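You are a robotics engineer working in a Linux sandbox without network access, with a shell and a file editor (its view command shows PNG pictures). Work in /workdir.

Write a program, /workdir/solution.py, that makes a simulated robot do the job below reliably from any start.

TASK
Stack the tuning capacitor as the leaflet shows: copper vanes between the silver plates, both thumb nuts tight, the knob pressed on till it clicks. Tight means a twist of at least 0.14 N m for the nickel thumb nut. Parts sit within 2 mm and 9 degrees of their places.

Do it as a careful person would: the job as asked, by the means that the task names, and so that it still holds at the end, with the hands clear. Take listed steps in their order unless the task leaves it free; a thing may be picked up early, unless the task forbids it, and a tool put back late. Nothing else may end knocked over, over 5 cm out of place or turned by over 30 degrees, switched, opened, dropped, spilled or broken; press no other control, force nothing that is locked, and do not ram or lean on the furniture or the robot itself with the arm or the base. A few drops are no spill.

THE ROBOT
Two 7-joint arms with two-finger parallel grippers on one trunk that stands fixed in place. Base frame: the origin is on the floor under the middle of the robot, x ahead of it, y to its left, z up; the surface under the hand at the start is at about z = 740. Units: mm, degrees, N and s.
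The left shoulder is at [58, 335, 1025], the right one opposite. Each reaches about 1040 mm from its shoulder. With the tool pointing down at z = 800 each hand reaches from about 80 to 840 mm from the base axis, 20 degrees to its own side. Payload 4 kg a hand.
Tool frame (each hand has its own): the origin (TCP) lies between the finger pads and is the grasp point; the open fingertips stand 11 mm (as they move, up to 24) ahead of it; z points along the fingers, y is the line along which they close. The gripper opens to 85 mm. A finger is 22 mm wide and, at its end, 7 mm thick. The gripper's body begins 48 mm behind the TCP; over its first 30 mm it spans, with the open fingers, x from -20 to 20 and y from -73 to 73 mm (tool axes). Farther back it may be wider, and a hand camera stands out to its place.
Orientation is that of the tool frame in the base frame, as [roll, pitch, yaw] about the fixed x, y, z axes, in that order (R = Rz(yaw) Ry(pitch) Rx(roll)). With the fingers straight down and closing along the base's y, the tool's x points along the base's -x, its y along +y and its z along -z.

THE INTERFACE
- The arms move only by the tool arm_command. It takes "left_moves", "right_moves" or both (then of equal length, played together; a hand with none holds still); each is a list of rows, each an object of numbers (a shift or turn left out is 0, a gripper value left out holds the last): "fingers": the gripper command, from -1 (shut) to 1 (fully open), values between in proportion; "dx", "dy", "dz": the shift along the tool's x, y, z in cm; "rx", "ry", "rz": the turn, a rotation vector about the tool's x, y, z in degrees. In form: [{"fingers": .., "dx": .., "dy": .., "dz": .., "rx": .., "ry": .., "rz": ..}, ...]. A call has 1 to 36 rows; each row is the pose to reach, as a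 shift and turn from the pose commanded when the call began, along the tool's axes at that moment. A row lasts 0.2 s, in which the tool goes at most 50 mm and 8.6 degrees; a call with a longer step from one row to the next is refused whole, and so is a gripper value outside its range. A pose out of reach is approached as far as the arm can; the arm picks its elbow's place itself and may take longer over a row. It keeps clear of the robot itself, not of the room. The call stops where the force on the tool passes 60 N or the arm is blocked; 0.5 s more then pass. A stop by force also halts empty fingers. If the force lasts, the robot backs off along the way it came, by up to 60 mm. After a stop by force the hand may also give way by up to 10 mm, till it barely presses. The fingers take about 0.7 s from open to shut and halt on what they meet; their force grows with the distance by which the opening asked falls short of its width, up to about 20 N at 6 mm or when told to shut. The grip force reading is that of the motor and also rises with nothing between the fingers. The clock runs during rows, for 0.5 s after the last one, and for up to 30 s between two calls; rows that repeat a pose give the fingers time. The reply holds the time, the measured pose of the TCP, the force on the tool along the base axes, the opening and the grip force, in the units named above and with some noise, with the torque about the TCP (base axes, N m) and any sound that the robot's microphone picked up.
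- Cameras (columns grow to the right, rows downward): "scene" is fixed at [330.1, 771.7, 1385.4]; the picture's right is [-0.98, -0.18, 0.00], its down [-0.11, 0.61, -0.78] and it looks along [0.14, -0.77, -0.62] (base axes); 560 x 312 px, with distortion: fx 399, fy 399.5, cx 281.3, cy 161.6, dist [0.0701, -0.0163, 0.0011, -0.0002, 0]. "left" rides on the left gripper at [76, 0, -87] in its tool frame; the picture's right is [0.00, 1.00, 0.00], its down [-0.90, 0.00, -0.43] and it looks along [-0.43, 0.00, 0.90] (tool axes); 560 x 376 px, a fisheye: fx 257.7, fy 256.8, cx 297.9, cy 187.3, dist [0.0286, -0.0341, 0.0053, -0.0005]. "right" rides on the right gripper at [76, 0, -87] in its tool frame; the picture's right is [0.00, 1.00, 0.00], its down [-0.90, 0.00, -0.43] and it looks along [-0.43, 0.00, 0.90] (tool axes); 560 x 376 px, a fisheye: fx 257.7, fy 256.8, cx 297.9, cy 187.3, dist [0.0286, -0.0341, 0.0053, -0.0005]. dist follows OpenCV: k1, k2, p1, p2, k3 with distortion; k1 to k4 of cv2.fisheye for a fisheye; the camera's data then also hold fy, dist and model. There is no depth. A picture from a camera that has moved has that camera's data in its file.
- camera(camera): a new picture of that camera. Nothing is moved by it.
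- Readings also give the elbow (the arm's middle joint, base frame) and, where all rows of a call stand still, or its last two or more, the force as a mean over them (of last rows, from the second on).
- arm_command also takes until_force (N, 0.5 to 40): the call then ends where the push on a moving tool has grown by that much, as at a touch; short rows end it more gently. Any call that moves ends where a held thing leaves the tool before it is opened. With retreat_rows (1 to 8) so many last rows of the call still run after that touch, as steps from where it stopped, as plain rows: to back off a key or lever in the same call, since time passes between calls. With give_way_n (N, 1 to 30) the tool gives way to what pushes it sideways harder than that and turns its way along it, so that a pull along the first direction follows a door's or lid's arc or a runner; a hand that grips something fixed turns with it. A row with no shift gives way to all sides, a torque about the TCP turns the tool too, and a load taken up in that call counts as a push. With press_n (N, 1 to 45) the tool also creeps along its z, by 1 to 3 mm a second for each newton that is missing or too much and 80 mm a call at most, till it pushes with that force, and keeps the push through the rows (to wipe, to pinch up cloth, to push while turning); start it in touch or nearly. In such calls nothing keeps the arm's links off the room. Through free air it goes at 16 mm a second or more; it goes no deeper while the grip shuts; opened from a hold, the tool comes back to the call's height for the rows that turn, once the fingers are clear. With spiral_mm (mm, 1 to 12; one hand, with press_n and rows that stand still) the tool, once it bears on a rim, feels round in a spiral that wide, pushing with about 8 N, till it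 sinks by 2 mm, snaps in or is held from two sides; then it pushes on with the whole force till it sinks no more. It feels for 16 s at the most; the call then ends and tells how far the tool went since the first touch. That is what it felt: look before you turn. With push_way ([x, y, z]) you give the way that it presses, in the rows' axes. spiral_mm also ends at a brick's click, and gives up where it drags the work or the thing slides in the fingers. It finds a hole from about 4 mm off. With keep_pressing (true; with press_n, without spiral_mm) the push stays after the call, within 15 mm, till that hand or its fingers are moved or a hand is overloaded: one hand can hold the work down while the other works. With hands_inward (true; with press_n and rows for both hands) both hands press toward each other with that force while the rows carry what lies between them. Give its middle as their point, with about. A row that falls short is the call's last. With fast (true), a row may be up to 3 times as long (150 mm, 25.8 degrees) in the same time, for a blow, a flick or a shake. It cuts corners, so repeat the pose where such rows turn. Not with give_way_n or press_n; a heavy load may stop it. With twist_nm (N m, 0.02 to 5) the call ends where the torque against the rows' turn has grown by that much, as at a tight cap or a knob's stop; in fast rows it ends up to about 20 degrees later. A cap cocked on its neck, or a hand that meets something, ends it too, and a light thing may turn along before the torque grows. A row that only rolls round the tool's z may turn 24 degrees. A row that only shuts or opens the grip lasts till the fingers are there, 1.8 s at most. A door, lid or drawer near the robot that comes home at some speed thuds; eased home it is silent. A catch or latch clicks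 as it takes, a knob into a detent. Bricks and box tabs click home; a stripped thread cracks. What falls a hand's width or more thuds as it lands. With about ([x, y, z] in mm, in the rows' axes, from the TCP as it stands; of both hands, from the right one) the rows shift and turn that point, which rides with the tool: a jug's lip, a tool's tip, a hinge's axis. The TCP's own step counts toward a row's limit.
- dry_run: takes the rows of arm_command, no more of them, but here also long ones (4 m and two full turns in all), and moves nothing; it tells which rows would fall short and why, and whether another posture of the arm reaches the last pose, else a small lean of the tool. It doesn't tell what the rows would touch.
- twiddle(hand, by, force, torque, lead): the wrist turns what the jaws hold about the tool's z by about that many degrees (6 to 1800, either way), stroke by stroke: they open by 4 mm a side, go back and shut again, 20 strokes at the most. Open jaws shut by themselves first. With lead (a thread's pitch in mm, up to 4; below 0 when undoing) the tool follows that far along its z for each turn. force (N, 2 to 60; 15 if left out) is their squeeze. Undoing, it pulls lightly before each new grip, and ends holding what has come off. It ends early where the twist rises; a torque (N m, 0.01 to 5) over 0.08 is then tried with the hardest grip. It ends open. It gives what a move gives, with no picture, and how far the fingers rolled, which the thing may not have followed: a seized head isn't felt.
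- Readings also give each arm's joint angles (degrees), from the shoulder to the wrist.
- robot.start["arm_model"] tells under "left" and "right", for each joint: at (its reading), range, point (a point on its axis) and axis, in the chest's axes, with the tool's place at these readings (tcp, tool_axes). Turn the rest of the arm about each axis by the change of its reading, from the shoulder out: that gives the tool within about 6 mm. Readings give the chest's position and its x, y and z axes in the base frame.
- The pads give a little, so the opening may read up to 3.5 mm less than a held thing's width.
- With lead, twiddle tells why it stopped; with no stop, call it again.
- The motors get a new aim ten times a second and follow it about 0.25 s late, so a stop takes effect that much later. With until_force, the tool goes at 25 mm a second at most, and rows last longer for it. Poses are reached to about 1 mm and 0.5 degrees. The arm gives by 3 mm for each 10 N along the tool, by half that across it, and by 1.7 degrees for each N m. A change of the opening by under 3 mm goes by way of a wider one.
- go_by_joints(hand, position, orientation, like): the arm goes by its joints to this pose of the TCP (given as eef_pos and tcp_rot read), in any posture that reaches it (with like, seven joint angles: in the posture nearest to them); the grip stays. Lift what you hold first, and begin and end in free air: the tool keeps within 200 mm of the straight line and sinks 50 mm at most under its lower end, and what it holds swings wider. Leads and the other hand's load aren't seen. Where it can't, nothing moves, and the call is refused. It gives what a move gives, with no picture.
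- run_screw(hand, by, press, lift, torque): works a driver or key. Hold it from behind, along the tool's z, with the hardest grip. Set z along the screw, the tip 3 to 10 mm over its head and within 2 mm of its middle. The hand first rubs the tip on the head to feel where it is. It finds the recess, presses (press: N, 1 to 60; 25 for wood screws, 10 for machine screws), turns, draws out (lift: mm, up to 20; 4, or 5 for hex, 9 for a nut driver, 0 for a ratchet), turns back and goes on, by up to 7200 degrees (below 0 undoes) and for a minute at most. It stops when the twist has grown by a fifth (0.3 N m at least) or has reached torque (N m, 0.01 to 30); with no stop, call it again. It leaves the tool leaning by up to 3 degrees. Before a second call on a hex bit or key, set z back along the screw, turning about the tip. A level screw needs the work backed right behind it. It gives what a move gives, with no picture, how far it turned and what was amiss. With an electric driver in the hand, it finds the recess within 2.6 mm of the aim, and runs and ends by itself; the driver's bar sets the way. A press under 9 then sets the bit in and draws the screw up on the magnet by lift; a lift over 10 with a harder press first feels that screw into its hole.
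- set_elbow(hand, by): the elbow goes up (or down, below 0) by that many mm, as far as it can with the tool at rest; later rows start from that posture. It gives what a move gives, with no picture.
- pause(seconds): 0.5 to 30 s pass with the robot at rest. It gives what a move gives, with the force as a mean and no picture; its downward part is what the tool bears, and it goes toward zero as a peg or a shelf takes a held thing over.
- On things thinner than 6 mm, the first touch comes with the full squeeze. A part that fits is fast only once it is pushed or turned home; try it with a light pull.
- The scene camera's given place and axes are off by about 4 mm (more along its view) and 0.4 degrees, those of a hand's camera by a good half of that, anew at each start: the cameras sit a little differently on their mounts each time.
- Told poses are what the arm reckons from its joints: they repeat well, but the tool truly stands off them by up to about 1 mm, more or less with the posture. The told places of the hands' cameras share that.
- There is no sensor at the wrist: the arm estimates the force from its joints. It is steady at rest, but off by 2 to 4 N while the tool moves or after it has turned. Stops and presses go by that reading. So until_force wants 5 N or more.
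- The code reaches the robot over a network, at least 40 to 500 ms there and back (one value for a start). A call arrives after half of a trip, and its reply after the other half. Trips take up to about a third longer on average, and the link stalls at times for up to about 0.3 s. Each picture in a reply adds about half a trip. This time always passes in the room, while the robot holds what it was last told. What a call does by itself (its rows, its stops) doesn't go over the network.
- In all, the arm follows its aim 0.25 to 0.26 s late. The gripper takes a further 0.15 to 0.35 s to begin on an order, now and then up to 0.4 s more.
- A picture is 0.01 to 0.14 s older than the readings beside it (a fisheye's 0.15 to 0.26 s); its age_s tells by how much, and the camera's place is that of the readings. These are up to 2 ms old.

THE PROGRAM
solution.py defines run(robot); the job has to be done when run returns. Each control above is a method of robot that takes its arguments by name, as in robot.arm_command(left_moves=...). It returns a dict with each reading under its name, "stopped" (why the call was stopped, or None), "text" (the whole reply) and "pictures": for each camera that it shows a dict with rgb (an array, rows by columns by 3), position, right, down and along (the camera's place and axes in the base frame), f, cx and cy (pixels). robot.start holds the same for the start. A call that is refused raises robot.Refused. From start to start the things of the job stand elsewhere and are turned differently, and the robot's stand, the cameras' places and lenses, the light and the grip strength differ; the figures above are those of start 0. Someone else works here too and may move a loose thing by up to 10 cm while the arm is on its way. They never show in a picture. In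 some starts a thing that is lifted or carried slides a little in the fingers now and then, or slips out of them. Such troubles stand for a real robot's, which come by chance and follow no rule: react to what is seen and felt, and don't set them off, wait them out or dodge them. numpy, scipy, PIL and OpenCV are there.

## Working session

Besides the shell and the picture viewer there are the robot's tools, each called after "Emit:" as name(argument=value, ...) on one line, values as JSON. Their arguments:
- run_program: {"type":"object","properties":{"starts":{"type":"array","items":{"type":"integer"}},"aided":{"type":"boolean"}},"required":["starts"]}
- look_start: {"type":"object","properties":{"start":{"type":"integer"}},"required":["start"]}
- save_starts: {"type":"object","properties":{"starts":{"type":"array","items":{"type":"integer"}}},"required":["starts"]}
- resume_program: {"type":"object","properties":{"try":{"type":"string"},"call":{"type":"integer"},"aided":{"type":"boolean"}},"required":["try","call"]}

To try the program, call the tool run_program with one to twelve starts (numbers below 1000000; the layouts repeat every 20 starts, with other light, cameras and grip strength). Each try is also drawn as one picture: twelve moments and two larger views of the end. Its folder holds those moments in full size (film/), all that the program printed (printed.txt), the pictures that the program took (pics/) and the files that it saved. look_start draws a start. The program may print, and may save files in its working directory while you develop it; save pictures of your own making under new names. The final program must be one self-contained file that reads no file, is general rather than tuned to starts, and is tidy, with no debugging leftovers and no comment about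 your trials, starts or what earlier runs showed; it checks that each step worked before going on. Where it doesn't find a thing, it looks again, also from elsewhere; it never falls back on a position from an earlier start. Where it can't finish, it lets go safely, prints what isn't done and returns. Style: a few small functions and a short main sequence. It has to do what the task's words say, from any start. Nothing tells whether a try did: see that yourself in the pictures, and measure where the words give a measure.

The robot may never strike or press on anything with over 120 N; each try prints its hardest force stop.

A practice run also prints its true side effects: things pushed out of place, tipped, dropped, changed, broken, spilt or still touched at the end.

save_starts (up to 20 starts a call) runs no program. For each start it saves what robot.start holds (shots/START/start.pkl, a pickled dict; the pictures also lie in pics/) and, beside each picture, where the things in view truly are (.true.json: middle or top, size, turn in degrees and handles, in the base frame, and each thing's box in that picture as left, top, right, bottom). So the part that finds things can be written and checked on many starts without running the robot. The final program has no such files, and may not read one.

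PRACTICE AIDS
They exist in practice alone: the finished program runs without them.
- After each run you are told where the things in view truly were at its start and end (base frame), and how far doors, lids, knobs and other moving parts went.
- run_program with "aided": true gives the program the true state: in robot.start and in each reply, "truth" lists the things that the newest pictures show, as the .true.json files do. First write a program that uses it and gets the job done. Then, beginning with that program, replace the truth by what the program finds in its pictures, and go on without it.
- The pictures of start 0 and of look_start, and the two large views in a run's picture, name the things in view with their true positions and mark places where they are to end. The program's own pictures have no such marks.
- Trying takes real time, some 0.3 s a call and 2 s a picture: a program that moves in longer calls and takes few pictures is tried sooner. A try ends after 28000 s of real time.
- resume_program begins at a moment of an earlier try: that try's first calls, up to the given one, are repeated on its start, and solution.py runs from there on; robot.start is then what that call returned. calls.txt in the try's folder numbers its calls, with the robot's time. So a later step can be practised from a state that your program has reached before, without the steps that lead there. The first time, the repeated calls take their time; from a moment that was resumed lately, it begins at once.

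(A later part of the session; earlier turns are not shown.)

```bash
cd /workdir && wc -l src/*.py && cat src/core.py
```

```text
  172 src/chart.py
  183 src/core.py
   23 src/dbg.py
  399 src/job.py
   73 src/parts.py
  155 src/plan.py
  115 src/vis.py
 1120 total
"""Stacks a tuning capacitor: plates, spacers and vanes, then the top plate, two thumb nuts and the knob."""
from collections import Counter, namedtuple
from contextlib import suppress
from functools import lru_cache, partial
from itertools import islice, product

import cv2
import numpy as np
from scipy.spatial.transform import Rotation


class Mishap(Exception):
    """A step did not go as planned."""


# ---------------------------------------------------------------- poses (mm, degrees)

UP = np.array([0.0, 0.0, 1.0])
inv = np.linalg.inv


def turn(axis, degrees):
    return Rotation.from_euler(axis, degrees, degrees=True).as_matrix()


def pose(place=(0, 0, 0), axes=np.eye(3)):
    T = np.eye(4)
    T[:3, :3], T[:3, 3] = axes, place
    return T


def nudge(v):
    """The pose of a shift (mm) and a rotation vector (degrees)."""
    return pose(v[:3], Rotation.from_rotvec(v[3:6], degrees=True).as_matrix())


def twist(T):
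    return np.r_[T[:3, 3], Rotation.from_matrix(T[:3, :3]).as_rotvec(degrees=True)]


def carry(T, points):
    return np.asarray(points, float) @ T[:3, :3].T + T[:3, 3]


def raised(T, by):
    return pose(by * UP) @ T


def at_height(T, z):
    return raised(T, z - T[2, 3])


def yaw_of(T):
    return np.degrees(np.arctan2(T[1, 0], T[0, 0]))


def tilt_of(T):
    return np.degrees(np.arccos(min(abs(T[2, 2]), 1)))


def turned(T, yaw):
    return T @ pose(axes=turn('z', yaw))


# ---------------------------------------------------------------- the robot

def downward(heading, lean=0.0):
    """Tool axes for fingers that point down, the hand camera looking along the heading."""
    return turn('z', heading) @ turn('y', 180 - lean)


def fingertips(width):
    """How far the fingertips stand ahead of the TCP at an opening."""
    return np.sqrt(57.5 ** 2 - (width / 2 - 5.5) ** 2) - 33.3


def finger_blocks(width):
    """The fingers as blocks in the tool frame: half size along x, span along y, span along z."""
    y, z = width / 2, fingertips(width)
    return [(11, (y, y + 7), (z - 38, z)), (10, (y + 6, y + 13), (z - 38, z - 6)),
            (14, (y, y + 27), (z - 46, z - 37)), (14, (y, y + 31), (z - 56, z - 45)), (20, (y, y / 2 + 49), (z - 72, z - 52))]


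class View:
    """A hand camera's picture, with the camera's pose."""

    def __init__(self, picture, tool, width, mount):
        self.lens, self.tool, self.width = picture, tool, width
        self.rgb = picture['rgb'].astype(np.float32)
        axes = Rotation.from_matrix(np.c_[picture['right'], picture['down'], picture['along']]).as_matrix()
        self.told = pose(picture['position'], axes)
        self.camera = self.told @ mount
        self.open = np.zeros(self.rgb.shape[:2], np.uint8)
        cv2.circle(self.open, (int(picture['cx']), int(picture['cy'])), 278, 1, -1)
        cv2.rectangle(self.open, (0, 0), self.open.shape[::-1], 0, 8)
        self.open[325:] = 0
        for half, ys, zs in finger_blocks(width):
            for side in (1, -1):
                corners = [(x, side * y, z) for x in (-half, 0, half) for y in ys for z in np.linspace(*zs, 3)]
                hull = cv2.convexHull(self.project(carry(tool, corners)).round().astype(np.int32))
                cv2.fillConvexPoly(self.open, hull, 0)
                cv2.polylines(self.open, [hull], True, 0, 3)

    def project(self, points, camera=None):
        q = carry(inv(self.camera if camera is None else camera), points)
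        r = np.hypot(q[..., 0], q[..., 1]) + 1e-9
        a = np.arctan2(r, q[..., 2])
        a = np.where(a < 1.4, a * np.polyval([*self.lens['dist'][::-1], 1], a * a), 9) / r
        return np.stack([self.lens['cx'] + self.lens['f'] * a * q[..., 0],
                         self.lens['cy'] + self.lens['fy'] * a * q[..., 1]], -1)

    def clear(self, pixels):
        """Which pixels show the room, not the picture's border or the gripper."""
        u, v = np.clip(np.nan_to_num(pixels), 0, np.array(self.open.shape[::-1]) - 1).astype(int).T
        return self.open[v, u].T > 0

    def sample(self, pixels, image=None):
        return cv2.remap(self.rgb if image is None else image, pixels.astype(np.float32), None, cv2.INTER_CUBIC)


class Arm:
    UPPER, FORE, HAND = 420.8, 314.3, 309.6

    def __init__(self, robot, side):
        self.robot, self.side = robot, side
        self.sign = 1 if side == 'left' else -1
        self.shoulder = np.array([60.0, 330.0 * self.sign, 1025.0])
        self.mount = np.eye(4)
        self.park = pose([380, 480 * self.sign, 1080], downward(-90 * self.sign))
        self.calibrated = self.clicked = False
        self.read(robot.start)

    def read(self, reply, aim=None):
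        self.reply, self.stopped = reply, reply.get('stopped')
        self.clicked |= 'snap' in str(reply.get('heard'))
        self.tool = pose(reply[self.side + '_eef_pos'], turn('xyz', reply[self.side + '_tcp_rot']))
        self.width, self.squeeze = reply[self.side + '_width'], reply[self.side + '_finger_force']
        self.force = np.array(reply[self.side + '_ft_force'])  # dev
        kept = aim is not None and not self.stopped and np.abs(twist(inv(aim) @ self.tool)).max() < 2
        self.aim = aim if kept else self.tool
        trace(self)  # dev
        return reply

    def posture(self, T):
        """Elbow-up joint angles for a tool pose, or None where it is out of easy reach."""
        w = T[:3, 3] - self.HAND * T[:3, 2] - self.shoulder
        span = np.linalg.norm(w)
        if not 262 < span < 728:
            return None
        azimuth = np.degrees(np.arctan2(w[1], w[0]))
        elbow = np.degrees(np.arccos((span ** 2 - self.UPPER ** 2 - self.FORE ** 2) / (2 * self.UPPER * self.FORE)))
        upper = np.degrees(np.arccos(w[2] / span) - np.arcsin(self.FORE * np.sin(np.radians(elbow)) / span))
        M = turn('yz', [upper + elbow, azimuth]).T @ T[:3, :3]
        a, b, c = np.degrees([np.arctan2(M[1, 2], M[0, 2]), np.arccos(min(M[2, 2], 1)), np.arctan2(-M[2, 1], M[2, 0])])
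        q = np.array([-azimuth * self.sign, upper, 0, elbow, a * self.sign, b, c * self.sign])
        return q if abs(a) < 80 and 12 < b < 112 and abs(c) < 168 else None

    def travel(self, T):
        like = self.posture(T)
        if like is None:
            raise Mishap('a place is out of reach')
        angles = Rotation.from_matrix(T[:3, :3]).as_euler('xyz', degrees=True)
        self.read(self.robot.go_by_joints(hand=self.side, position=T[:3, 3].tolist(), orientation=angles.tolist(),
                                          like=like.tolist()), T)

    def move(self, T, step=30.0, rest=0, **options):
        """A straight move to a tool pose, step mm a row."""
        v = twist(inv(self.aim) @ T)
        n = int(np.clip(np.ceil(max(np.linalg.norm(v[:3]) / step, np.linalg.norm(v[3:]) / 8)), 1, 36 - rest))
        shares = [(i + 1) / n for i in range(n)] + [1] * rest
        rows = [dict(zip(('dx', 'dy', 'dz', 'rx', 'ry', 'rz'), (s * v / [10, 10, 10, 1, 1, 1]).tolist())) for s in shares]
        return self.read(self.robot.arm_command(**{self.side + '_moves': rows}, **options), T)

    def fingers(self, *widths):
        rows = [{'fingers': float(np.clip(w / 42.5 - 1, -1, 1))} for w in widths]
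        return self.read(self.robot.arm_command(**{self.side + '_moves': rows}), self.aim)

    def look(self):
        reply = self.robot.camera(camera=self.side)
        if self.side + '_eef_pos' in reply:
            self.read(reply, self.aim)
        keep(View(reply['pictures'][self.side], self.tool, self.width, self.mount))  # dev
        return View(reply['pictures'][self.side], self.tool, self.width, self.mount)
```

```bash
cd /workdir && cat src/job.py
```

```text
# ---------------------------------------------------------------- the work

Held = namedtuple('Held', 'kind pose width origin')
TWIST, SQUEEZE, THREAD_START = 0.16, 26.0, 5.5


def lookout(arm, spot, height):
    """A tool pose whose camera looks down on a spot, or on the nearest place that the arm can."""
    for share in np.linspace(0, 1, 21):
        T = pose([0, 0, height], downward(180, -15))
        T[:2, 3] = (1 - share) * np.array(spot) + share * np.array([520, 100]) - carry(T, [76, 0, -87])[:2]
        if arm.posture(T) is not None:
            return T


def camera_over(T):
    """The tool pose that brings the camera to where the fingers were."""
    return at_height(T @ pose([-76, 0, 0]), T[2, 3])


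class Job:
    def __init__(self, robot):
        self.robot = robot
        self.arms = [Arm(robot, 'left'), Arm(robot, 'right')]
        self.arm = self.held = self.frame = None
        self.todo, self.stack, self.parts, self.failed, self.surveys = list(leaflet()), [], [], [], 0

    # -- moving

    def use(self, arm):
        """Park the other arm."""
        if arm is not self.arm:
            self.arms.sort(key=lambda other: other is not arm)
            self.withdraw(self.arms[1])
            self.arm = arm

    def rise(self, arm):
        if arm.aim[2, 3] < TRAVEL - 5:
            arm.move(raised(arm.aim, 10), step=5)
            arm.move(at_height(arm.aim, TRAVEL))

    def withdraw(self, arm):
        self.rise(arm)
        arm.travel(arm.park)

    def check_hold(self):
        if self.held and self.arm.width < self.held.width - 3:
            kind, self.held = self.held.kind, None
            raise Mishap(f'the {kind.name} slipped out of the fingers')

    def go_above(self, T):
        self.rise(self.arm)
        self.check_hold()
        self.arm.travel(at_height(T, max(TRAVEL, T[2, 3])))
        self.check_hold()

    def look_from(self, T):
        self.arm.move(T, rest=2)
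        self.check_hold()
        return self.arm.look()

    def view_at(self, T):
        self.go_above(T)
        return self.look_from(self.arm.aim)

    # -- looking

    def frame_edges(self):
        """The frame's edges, with those of its uppermost plate or vane, or else of its collars."""
        flat = [kind.edges + np.r_[seat[:3, 3], np.zeros(8)] for kind, seat in self.stack if not kind.round]
        return np.vstack([FRAME.edges, flat[-1] if flat else COLLAR_EDGES])

    def calibrate(self):
        """Find how the hand camera sits on its mount, from views of the frame from all round."""
        arm = self.arm
        away = np.degrees(np.arctan2(*(self.frame[:2, 3] - arm.shoulder[:2])[::-1]))
        poses = [pose([*self.frame[:2, 3], TRAVEL], downward(away + heading)) for heading in (45, 135, 225, 315)]
        poses = [T for T in poses if arm.posture(T) is not None]
        if len(poses) > 2:
            views = [self.view_at(T) for T in poses] + [self.look_from(camera_over(poses[-1]))]
            F, share = fit(self.frame_edges(), views, self.frame, [5, 5, 0.05, 0, 0, 3],
                           mount_spread=[3, 3, 3, 0.3, 0.3, 0.3], reaches=(10, 8, 6, 5, 4, 3, 3, 2, 1.5, 1.5))
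            log('calibrate', arm.side, twist(F), round(share, 2), twist(inv(views[0].told) @ views[0].camera))  # dev
            if share < 0.4:
                raise Mishap('the frame is not where it was')
            self.frame, arm.mount, arm.calibrated = F, inv(views[0].told) @ views[0].camera, True

    def survey(self):
        """Find the mat, the frame and the loose parts, each time from other places."""
        self.use(next(arm for arm in self.arms if arm.side == 'left'))
        arm, aside = self.arm, 40 * circle(1, n=5)[2 * self.surveys % 5] * (self.surveys > 0)
        self.surveys += 1
        self.rise(arm)
        arm.fingers(85)
        mat = find_mat([self.view_at(lookout(arm, (520, 80) + 2 * aside, 1060))])
        if mat is None:
            raise Mishap('the mat was not found')
        spots = ((-100, 190), (-100, 0), (-100, -190), (120, -190), (120, 0), (120, 190))
        views = [self.view_at(lookout(arm, carry(mat, [*spot, 0])[:2] + aside, 930)) for spot in spots]
        self.frame = find_frame(views, mat, self.frame_edges())
        if self.frame is None:
            raise Mishap('the frame was not found')
        if not arm.calibrated:
            self.calibrate()
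        for view in views:
            view.camera = view.told @ arm.mount
        mat = fit(MAT_EDGES, views, mat, [6, 6, 0, 0, 0, 2], reaches=(10, 8) + WIDE)[0]
        self.parts = find_parts(views, mat, self.frame, Counter(step.kind for step in self.todo))
        self.relief = Relief(views, mat, self.things(), self.failed)

    def things(self):
        return [Part(FRAME, self.frame), *[Part(kind, self.frame @ seat) for kind, seat in self.stack], *self.parts]

    def refit_frame(self, views):
        F, share = fit(FRAME.edges, views, self.frame, [3, 3, 1, 0, 0, 2])
        if share < 0.7:
            guesses = [self.frame @ pose([x, y, 0]) for x, y in product((0, -7, 7), repeat=2)]
            F, share = best_of([(F, share)] + [fit(FRAME.edges, views, T, [3, 3, 1, 0, 0, 3], reaches=WIDE) for T in guesses])
        log('  frame', twist(inv(self.frame) @ F), round(share, 2))  # dev
        if share < 0.45:
            raise Mishap('the frame is not where it was')
        self.frame = F

    def find_on_frame(self, kind, seat):
        """Hover over a seat and look for a part on its rods or shaft: its pose, or None."""
        spot = [*(self.frame @ seat)[:2, 3], TRAVEL - 10]
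        choices = [(arm, pose(spot, downward(heading))) for arm in self.arms for heading in ALL_ROUND]
        arm, T = min(choices, key=lambda choice: strain(*choice) + 0.4 * (choice[0] is not self.arm))
        self.ready(arm)
        self.go_above(T)
        arm.fingers(50)
        views = [self.look_from(V) for V in (camera_over(T), T)]
        self.refit_frame(views)
        guesses = [self.frame @ at_height(seat, z) for z in np.arange(seat[2, 3], tip_under(kind), 3)]
        P, share = best_of(fit(kind.edges, views, G, spread(kind, 0.5, 3, 0 if kind.round else 5)) for G in guesses)
        log('  on frame', twist(inv(self.frame @ seat) @ P), round(share, 2))  # dev
        return P if share > 0.5 else None

    def seated(self, kind, seat):
        """Look whether a part lies on its seat."""
        view, S = self.look_from(at_height(self.arm.aim, TRAVEL - 10)), self.frame @ seat
        P, share = fit(kind.edges, [view], S, [0.5, 0.5, 3, 0, 0, 0 if kind.round else 2])
        log('  seated', twist(inv(S) @ P), round(share, 2))  # dev
        return share > 0.5 and abs(P[2, 3] - S[2, 3]) < 2

    # -- handling

    def ready(self, arm):
        if arm is None:
            raise Mishap('a part lies where the fingers cannot take it')
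        self.use(arm)
        if not arm.calibrated:
            self.calibrate()

    def inspect(self, part, plan):
        """Look at a part from above: the part as it is, and the view."""
        self.ready(plan.arm)
        self.arm.fingers(85)
        view = self.view_at(part.pose @ plan.grip)
        seen, share = examine(SPACER if part.kind is LYING else part.kind, [view], [part.pose])
        log('  inspect', seen.kind.name, seen.kind is LYING, twist(inv(part.pose) @ seen.pose), round(share, 2))  # dev
        if share < 0.55:
            raise Mishap(f'the {part.kind.name} is not where it was')
        return seen, view

    def pick(self, part, plan, views):
        arm, (kind, P) = self.arm, part
        self.go_above(P @ plan.grip)
        arm.fingers(plan.width + PLAY)
        P, share = confirm(part, views + [self.look_from(raised(P @ plan.grip, 25))])
        log('  near', twist(inv(part.pose) @ P), round(share, 2))  # dev
        if share < 0.4:
            raise Mishap(f'the {kind.name} is not where it was')
        T = P @ plan.grip
        arm.move(raised(T, 14))
        arm.move(raised(T, -2.5 * (plan.overlap < 2)), step=2, until_force=6)
        if arm.tool[2, 3] > T[2, 3] + 2.5:
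            self.failed.append(T)
            raise Mishap(f'the fingers met something by the {kind.name}')
        if arm.stopped:
            arm.move(raised(arm.aim, 1))
        arm.fingers(0)
        if abs(arm.width - plan.width) > 4.5:
            self.failed.append(T)
            raise Mishap(f'the fingers did not take the {kind.name}')
        H, share = fit(kind.edges, [arm.look()], inv(arm.tool) @ P, spread(kind, 2, 0.1), held=True)
        log('  held', twist(inv(P) @ arm.tool @ H), round(share, 2), 'width', arm.width, arm.squeeze)  # dev
        self.held = Held(kind, H, arm.width, arm.tool)

    def release(self):
        self.arm.fingers(self.arm.width + PLAY + 1)
        self.held = None
        self.rise(self.arm)

    def set_down(self, T):
        """Put the held part down, the tool ending at a pose or where the part touches."""
        arm = self.arm
        if np.abs(twist(inv(arm.aim) @ T)).max() < 25:
            arm.move(raised(arm.aim, 12), step=4)
        else:
            self.go_above(T)
        arm.move(raised(T, 12))
        self.check_hold()
        arm.move(raised(T, -1), step=2, until_force=5)
        self.release()

    def settle(self, T):
        """Come to rest at a pose more exactly than a single move does."""
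        for _ in range(4):
            self.arm.move(T, rest=1)
            if np.hypot(*(self.arm.tool[:2, 3] - T[:2, 3])) < 0.45:
                break
            self.arm.move(raised(T, 1.5))

    def refit_held(self, views):
        """See how the part sits in the fingers now; it may have slid down and swung between the pads."""
        kind, H = self.held.kind, self.held.pose
        same = fit(kind.edges, views, H, [0.3, 0.3, 0.1, 0, 0, 0 if kind.round else 0.5], held=True)[0]
        share = fit(kind.edges, views[-1:], same, spread(kind, 0.1), held=True)[1]
        pads = inv(H) @ pose([0, 0, fingertips(self.held.width) - 5])
        slid, better = best_of(fit(kind.edges, views[-1:], H @ pose([0, 0, -down]), [0.4, 0.2, 2, 0.3, 8, 0 if kind.round else 1],
                                   held=True, about=pads, reaches=WIDE) for down in (0, 2.5, 5))
        log('  same', twist(inv(H) @ same), round(share, 2), 'slid', twist(inv(H) @ slid), round(better, 2))  # dev
        moved = np.linalg.norm((same - H)[:3, 3]) > 0.6 or better > share + 0.1
        self.held = self.held._replace(pose=slid if moved and (inv(H) @ slid)[2, 3] < 1 else same)

    def thread(self, seat):
        """Bring the held part over its rods or shaft and a little way on to them."""
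        arm, kind = self.arm, self.held.kind

        def tool(above_tip):
            return self.frame @ at_height(seat, tip_under(kind) + above_tip) @ inv(self.held.pose)

        self.go_above(tool(15))
        for attempt in range(3):
            views = [self.look_from(T) for T in (camera_over(tool(22)), tool(22))]
            self.refit_frame(views)
            self.refit_held(views)
            arm.move(tool(8))
            self.settle(tool(2.5))
            arm.move(tool(-8), step=0.8, until_force=8 if attempt else 6)
            if attempt == 2 and arm.tool[2, 3] > tool(-5)[2, 3]:
                log('  SPIRAL at', arm.tool[2, 3] - tool(0)[2, 3])  # dev
                arm.move(raised(arm.aim, 1))
                arm.move(arm.aim, rest=2, press_n=6, spiral_mm=2, push_way=(-arm.aim[2, :3]).tolist())
            self.check_hold()
            off = arm.tool[:3, 3] - tool(0)[:3, 3]
            if off[2] < -5 and np.hypot(*off[:2]) < 3:
                self.held = self.held._replace(origin=None)
                return
            log('  BLOCKED at', off); arm.look()  # dev
            arm.move(at_height(arm.aim, tool(22)[2, 3]), step=5)
        raise Mishap(f'the {kind.name} does not go on')

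    def lower(self, seat, drop):
        """Let the held part down its rods or shaft and let go; the knob is pressed home."""
        arm, T = self.arm, self.frame @ seat @ inv(self.held.pose)
        if self.held.kind is KNOB:
            arm.clicked = False
            arm.move(raised(T, -4.5), step=0.8, until_force=12)
        elif arm.tool[2, 3] > T[2, 3] + drop + 0.7:
            arm.move(raised(T, drop + 0.7), step=3, until_force=8)
        log('  down', round(arm.tool[2, 3] - T[2, 3], 1), round(drop, 1), arm.stopped and 'STOPPED' or '', arm.clicked or '')  # dev
        self.release()

    def slips_round(self):
        """Turn a nut with a firm grip: whether it stands so fast that the pads ride over its corners.

        That takes about 0.011 N m for each newton of squeeze.
        """
        arm = self.arm
        arm.move(turned(arm.aim, -40))
        arm.fingers(0)
        if abs(arm.width - 21.5) > 2:
            raise Mishap('the fingers did not take the thumb nut')
        if arm.squeeze > SQUEEZE:
            arm.fingers(arm.width - 6 * SQUEEZE / arm.squeeze)
        widths = [arm.width]
        while len(widths) < 14 and widths[-1] < min(widths) + 0.6:
            arm.move(turned(arm.aim, 6))
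            widths.append(arm.width)
        log('  slips', widths, arm.squeeze)  # dev
        return widths[-1] >= min(widths) + 0.6

    def tighten(self, seat):
        """Run a nut down its rod till the twist rises, then on till the fingers can turn it no farther."""
        snug = False
        for _ in range(8):
            P = self.find_on_frame(NUT, seat)
            if P is None:
                raise Mishap('the thumb nut is not on its rod')
            arm, T = self.arm, pose(P[:3, 3] + (4 + fingertips(22)) * UP, self.arm.aim[:3, :3])
            arm.fingers(22 + PLAY + 2)
            self.settle(raised(T, 12))
            arm.move(T, step=3, until_force=8)
            if snug:
                tight, snug = self.slips_round(), False
            else:
                reply = arm.read(self.robot.twiddle(hand=arm.side, by=900, force=12, torque=TWIST, lead=1.0))
                log('  twiddle', reply['text'].split('\n')[-2:], round(arm.tool[2, 3] - T[2, 3], 1))  # dev
                tight, snug = False, bool(arm.stopped) or P[2, 3] < (self.frame @ seat)[2, 3] + 1.5
            self.release()
            if tight:
                return
        raise Mishap('the thumb nut does not come tight')

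    def fetch(self, part, seat):
        """Take up a part so that it can go on its seat, moving it first if need be: its plan."""
        self.parts = [other for other in self.parts if other is not part]
        for _ in range(4):
            self.relief.stand(self.things(), part.pose)
            part, view = self.inspect(part, plan_for(self.arms, self.relief, part, self.frame @ seat)[0])
            plan, final = plan_for(self.arms, self.relief, part, self.frame @ seat)
            log('  plan', final, describe(plan, part.pose))  # dev
            if plan.arm is self.arm:
                self.pick(part, plan, [view])
                if final:
                    return plan
                self.set_down(plan.goal @ plan.grip)
                part = laid(part.kind, plan.goal)
        raise Mishap(f'the {part.kind.name} cannot be taken well')

    def push_down(self, part, seat):
        """Take hold of a part that has stuck on its rods or shaft and bring it down."""
        self.relief.stand(self.things(), part.pose)
        seat = turned(seat, yaw_of(inv(self.frame) @ part.pose) if part.kind.round else 0)
        plan = best_plan(self.relief, holds(self.arms, self.relief, part), [self.frame @ seat], np.inf)
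        self.ready(plan.arm)
        self.pick(part, plan, [])
        self.held = self.held._replace(origin=None)
        self.lower(seat, plan.drop)

    def place(self, kind, seat, attempt):
        """Put a part on its seat, or finish that where an earlier attempt left it on the frame."""
        loose = sorted((part for part in self.parts if part.kind.name == kind.name),
                       key=lambda part: np.linalg.norm(part.pose[:2, 3] - self.frame[:2, 3]))
        rest = raised(seat, THREAD_START) if kind is NUT else seat
        P = self.find_on_frame(kind, seat) if attempt and len(loose) < sum(step.kind is kind for step in self.todo) else None
        if P is None and not loose:
            raise Mishap(f'no {kind.name} was found')
        if P is None:
            plan = self.fetch(loose[attempt % len(loose)], rest)
            rest = turned(rest, yaw_of(inv(self.frame) @ plan.goal) if kind.round else 0)
            self.thread(rest)
            self.lower(rest, plan.drop)
        elif P[2, 3] > (self.frame @ rest)[2, 3] + 1.8 or (kind is KNOB and not self.clicked()):
            self.push_down(Part(kind, P), rest)
        elif kind is not NUT:
            return
        if kind is NUT:
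            self.tighten(seat)
        if not self.seated(kind, seat) or (kind is KNOB and not self.clicked()):
            raise Mishap(f'the {kind.name} is not on its seat')

    def clicked(self):
        return any(arm.clicked for arm in self.arms)

    def let_go(self):
        """Put back what is held, and lift the hand."""
        if self.held and self.held.origin is not None:
            self.rise(self.arm)
            self.set_down(self.held.origin)
        elif self.held or (self.arm and self.arm.aim[2, 3] < TRAVEL - 15):
            self.release()

    def do_next(self):
        """Do the leaflet's next step, looking round anew after each mishap: whether it is done."""
        kind, seat = self.todo[0]
        for attempt in range(8):
            log('STEP', len(self.stack), kind.name, attempt, self.arms[0].reply['t'])  # dev
            try:
                if attempt or not self.surveys:
                    self.let_go()
                    self.survey()
                self.place(kind, seat, attempt)
                self.stack.append(self.todo.pop(0))
                return True
            except (Mishap, self.robot.Refused) as trouble:
                log('MISHAP', trouble, self.arms[0].reply['t'])  # dev
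                print(f'Step {len(self.stack) + 1}: {trouble}')
            for arm in self.arms:
                arm.calibrated &= attempt != 2
        return False

    def finish(self):
        """Let go and take both hands clear."""
        for action in (self.let_go, self.let_go, *[partial(self.withdraw, arm) for arm in self.arms]):
            with suppress(Mishap, self.robot.Refused):
                action()


def run(robot):
    job = Job(robot)
    while job.todo and job.do_next():
        pass
    job.finish()
    print('Not done: ' + ', '.join(step.kind.name for step in job.todo) if job.todo else 'The capacitor is stacked.')
```

```bash
cd /workdir && cat src/parts.py src/vis.py
```

```text
# ---------------------------------------------------------------- the kit (x runs from the shaft to the rods)

TABLE, MAT, RAIL = 740.0, 751.0, 760.4
RODS, SHAFT, ROD_TOP, SHAFT_TOP, BASE_TOP = [(15, 45), (15, -45)], (-13, 0), 100.5, 103.0, 21.3
ALL_ROUND = range(0, 360, 15)

Hold = namedtuple('Hold', 'x ys top deepest width headings')
Part = namedtuple('Part', 'kind pose')


def mirrored(half):
    return np.array([(x, -y) for x, y in half[::-1]] + half, float)


class Kind:
    """A kind of part: its body as (outline, height) pairs, its edges, the height of the plainest ones, and its holds."""

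    def __init__(self, name, solids, edges, level, holds=(), round_=False):
        self.name, self.solids, self.edges, self.level = name, solids, np.vstack(edges), level
        self.holds, self.round = holds, round_
        self.outline = solids[0][0]
        self.radius = np.linalg.norm(self.outline, axis=1).max()


MAT_OUTLINE = box(164.7, 280)
MAT_EDGES = rim(MAT_OUTLINE, 0, BLUE, pitch=6, trim=4)
COLLARS = [(RODS[0], 6.9, 31.8), (RODS[1], 6.9, 31.8), (SHAFT, 9.4, 37.8)]
COLLAR_EDGES = np.vstack([edges for c, r, z in COLLARS for edges in (
    ring(r, z + 0.7, c, WARM, FAR), ring(r, BASE_TOP, c, WARM, NEAR), post(r, 22, 31, c, WARM))])
FRAME = Kind('frame', [(box(53, 72), BASE_TOP), *[(circle(r, c), z) for c, r, z in COLLARS],
                       *[(circle(3, c), ROD_TOP) for c in RODS], (circle(3.5, SHAFT), SHAFT_TOP)],
             [rim(box(45.3, 64.3), 17.6, LIGHT, FAR, bulge=3.6, trim=3), rim(box(48.7, 67.6), 14.8, LIGHT, NEAR, trim=4),
              *[ring(2, ROD_TOP, c) for c in RODS], ring(2, SHAFT_TOP, SHAFT),
              *[post(3, 87.5, 98.5, c) for c in (*RODS, SHAFT)]], 15)

PLATE_OUTLINE = mirrored([(20.1, 36.1), (6.2, 53.1), (-16, 53.1)])
PLATE = Kind('silver plate', [(PLATE_OUTLINE, 1.5)],
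             [rim(PLATE_OUTLINE, 1.5, trim=1), ring(3.1, 1.5, (0, 45)), ring(3.1, 1.5, (0, -45))], 1.5,
             [Hold(2, (0, 4, -4, 8, -8, 14, -14, 23, -23, 26, -26), 1.5, -6.5, 36, (90, -90))])

VANE_OUTLINE = np.vstack([circle(42.1, n=25, start=-90, end=90), [(-9.1, 8), (-9.1, -8)]])
VANE = Kind('copper vane', [(VANE_OUTLINE, 1.8), (circle(9.5), 11.5)],
            [rim(VANE_OUTLINE, 1.8, pitch=2.5), ring(9.5, 11.9), rim(box(3.1, 3.1), 11.9, DARK, pitch=1, trim=0.7)], 1.8,
            [Hold(0, (0,), 11.9, 3, 19, ALL_ROUND)])

TOP_OUTLINE = mirrored([(10.1, 54.9), (-13.8, 54.9), (-40.8, 13)])
TOP = Kind('top plate', [(TOP_OUTLINE, 6), (circle(8.1, (-28, 0)), 13)],
           [rim(TOP_OUTLINE, 6, seen=FAR, trim=1), rim(TOP_OUTLINE, 0, seen=NEAR, trim=1), ring(3.4, 6, (0, 45)),
            ring(3.4, 6, (0, -45)), ring(8.1, 13, (-28, 0), WARM), ring(3.2, 13, (-28, 0), DARK)], 6,
           [Hold(-15.4, (0, 6, -6, 12, -12), 6, -6.5, 51, (90, -90)), Hold(-28, (0,), 13, 6.8, 16.2, ALL_ROUND)])

SPACER = Kind('spacer', [(circle(6.6), 10)],
              [ring(6.6, 10), ring(3.7, 10, tone=DARK), ring(6.3, 0, seen=NEAR), post(6.4, 1, 9)], 10,
              [Hold(0, (0,), 10, 1, 13, ALL_ROUND)], True)
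LYING = Kind('spacer', [(box(5.2, 6.6), 13)], [rim(box(5, 6.5), 9)], 9,
             [Hold(0, (0,), 6.5, 1, 13, (0, 180)), Hold(0, (0,), 11, 1, 11, (90, -90)), Hold(0, (0,), 4, 1, 14, ALL_ROUND)])
NUT = Kind('thumb nut', [(circle(11.5), 13.5)], [ring(10.95, 13.5), ring(3.03, 13.5, tone=DARK), ring(10.7, 0, seen=NEAR)],
           13.5, [Hold(0, (0,), 13.5, 2.5, 22, ALL_ROUND)], True)
KNOB = Kind('knob', [(circle(21), 5), (circle(15), 19)], [ring(20.9, 0.3, tone=DARK), ring(14.7, 17.8)], 8,
            [Hold(0, (0,), 18, 6, 30, ALL_ROUND)], True)


def leaflet():
    """The parts in the leaflet's order, each with its seat on the frame."""
    for layer in range(4):
        z = 31.8 + 11.5 * layer
        yield Part(PLATE, pose([15, 0, z]))
        yield from (Part(SPACER, pose([*rod, z + 1.5])) for rod in RODS)
        yield Part(VANE, pose([*SHAFT, z + 6])) if layer < 3 else Part(TOP, pose([15, 0, z + 11.5]))
    yield from (Part(NUT, pose([*rod, 83.8])) for rod in RODS)
    yield Part(KNOB, pose([*SHAFT, 92.3]))


# ---------------------------------------------------------------- edge models and their fit to pictures

ANY, LIGHT, DARK = (0, 0, 0), (0.58, 0.58, 0.58), (-0.58, -0.58, -0.58)
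WARM, BLUE = (0.6, 0.2, -0.77), (-0.77, 0, 0.64)
ALWAYS, NEAR, FAR = 0, 1, -1
WIDE, NARROW = (6, 5, 4, 3, 2, 1.5), (3, 2, 1.5, 1.5)


def rim(corners, z, tone=ANY, seen=ALWAYS, bulge=0.0, pitch=2.0, trim=0.0):
    """Edge samples along a level, anticlockwise outline: point, tangent, tone, side seen from, bulge."""
    rows = []
    for a, b in zip(np.array(corners, float), np.roll(corners, -1, 0)):
        length = np.linalg.norm(b - a)
        n, t = max(1, round((length - 2 * trim) / pitch)), (b - a) / length
        rows += [[*(a + t * (trim + (length - 2 * trim) * (i + 0.5) / n)), z, *t, 0, *tone, seen, bulge] for i in range(n)]
    return np.array(rows)


def circle(radius, centre=(0, 0), n=None, start=0, end=360):
    a = np.radians(np.linspace(start, end, n or max(16, int(radius * 4)), endpoint=end - start < 360))
    return np.array(centre) + radius * np.c_[np.cos(a), np.sin(a)]


def ring(radius, z, centre=(0, 0), tone=ANY, seen=ALWAYS):
    n = max(16, int(radius * 4))
    return rim(circle(radius / np.cos(np.pi / n), centre, n), z, tone, seen)


def post(radius, low, high, centre=(0, 0), tone=ANY):
    """Edge samples along both flanks of an upright cylinder."""
    heights = np.arange(low + 0.75, high, 1.5)
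    return np.array([[*centre, z, 0, 0, way, *tone, ALWAYS, radius] for z in heights for way in (1, -1)])


def box(x, y, centre=(0, 0)):
    return np.array([(x, -y), (x, y), (-x, y), (-x, -y)]) + centre


def find_edges(view, model, T, reach):
    """For each visible sample the nearest strong edge across it: (samples, normals, edge pixels, contrast)."""
    points, tangents = carry(T, model[:, :3]), model[:, 3:6] @ T[:3, :3].T
    sight = view.camera[:3, 3] - points
    distance = np.linalg.norm(sight, axis=1)
    facing = np.sum(np.cross(tangents, T[:3, 2]) * sight, 1) / distance
    pixels = view.project(points)
    along = view.project(points + 0.1 * tangents) - pixels
    length = np.linalg.norm(along, axis=1) + 1e-9
    along /= length[:, None]
    normal = np.c_[-along[:, 1], along[:, 0]]
    sideways = np.cross(tangents, sight)
    sideways /= np.linalg.norm(sideways, axis=1)[:, None] + 1e-9
    points = points + model[:, 10:11] * sideways
    pixels = view.project(points)
    ok = view.clear(pixels) & (facing * model[:, 9] >= 0) & (length * distance > 0.02 * view.lens['f'])
    if not ok.any():
        return np.zeros((0, 3)), np.zeros((0, 2)), np.zeros((0, 2)), np.zeros(0), ok
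    points, pixels, along, normal, tone = points[ok], pixels[ok], along[ok], normal[ok], model[ok, 6:9]
    steps = np.arange(-reach - 1.0, reach + 1.01, 0.5)
    line = pixels[:, None] + steps[:, None] * normal[:, None]
    profile = sum(view.sample(line + s * along[:, None]) for s in (-0.8, 0, 0.8)) / 3
    slope = profile[:, :-2] - profile[:, 2:]
    strength = np.where(tone.any(1)[:, None], np.sum(slope * tone[:, None], 2), np.linalg.norm(slope, axis=2))
    before, here, after = strength[:, :-2], strength[:, 1:-1], strength[:, 2:]
    score = np.where((here >= before) & (here > after), here, 0) * np.exp(-0.7 * (steps[2:-2] / reach) ** 2)
    i, best = np.arange(len(score)), score.argmax(1)
    before, here, after = before[i, best], here[i, best], after[i, best]
    offset = steps[2:-2][best] + 0.25 * (after - before) / np.maximum(2 * here - before - after, 1e-3)
    contrast = np.where(score[i, best] > 0, here, 0)
    return carry(inv(T), points), normal, pixels + np.clip(offset, -reach, reach)[:, None] * normal, contrast, ok


def fit(model, views, T, spread, held=False, about=np.eye(4), mount_spread=None, reaches=NARROW):
    """Refine a thing's pose on the edges in the views; a held thing's pose is relative to the tool.

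    spread: how far the pose may be off (mm, degrees) along and round the axes of about, a pose on the thing.
    Returns the pose, the share of its edges that are there and, with mount_spread, the camera's offset.
    """
    prior = np.maximum(np.r_[spread, np.zeros(6) if mount_spread is None else mount_spread], 1e-4)
    free, x = np.flatnonzero(prior > 1e-3), np.zeros(12)
    cameras = [view.camera for view in views]
    if not views:
        return T, 0.0

    def moved(x):
        return T @ about @ nudge(x[:6]) @ inv(about)

    def placed(view, x):
        return view.tool @ moved(x) if held else moved(x)

    def misfit(x, edges):
        return np.concatenate([np.sum(normal * (view.project(carry(placed(view, x), points), camera @ nudge(x[6:])) - found), 1)
                               for view, camera, (points, normal, found, *_) in zip(views, cameras, edges)])

    for reach in reaches:
        for view, camera in zip(views, cameras):
            view.camera = camera @ nudge(x[6:])
        edges = [find_edges(view, model, placed(view, x), reach) for view in views]
        contrast = np.concatenate([e[3] for e in edges])
        if len(contrast) < 8:
            return T, 0.0
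        trust = np.clip((contrast - 4) / 16, 0, 1)
        r = misfit(x, edges)
        J = np.array([misfit(x + 0.01 * np.eye(12)[k], edges) - r for k in free]).T / 0.01
        step = np.zeros(len(free))
        for _ in range(6):
            w = trust / (1 + ((r + J @ step) / (0.35 * reach)) ** 2) ** 2
            step = -np.linalg.solve(J.T @ (J * w[:, None]) + np.diag(prior[free] ** -2),
                                    J.T @ (w * r) + x[free] / prior[free] ** 2)
        x[free] += step
    share = float(np.mean((np.abs(r + J @ step) < 0.9) * np.clip((contrast - 4) / 6, 0, 1)))
    for view, camera in zip(views, cameras):
        view.camera = camera @ nudge(x[6:])
    return moved(x), share
```

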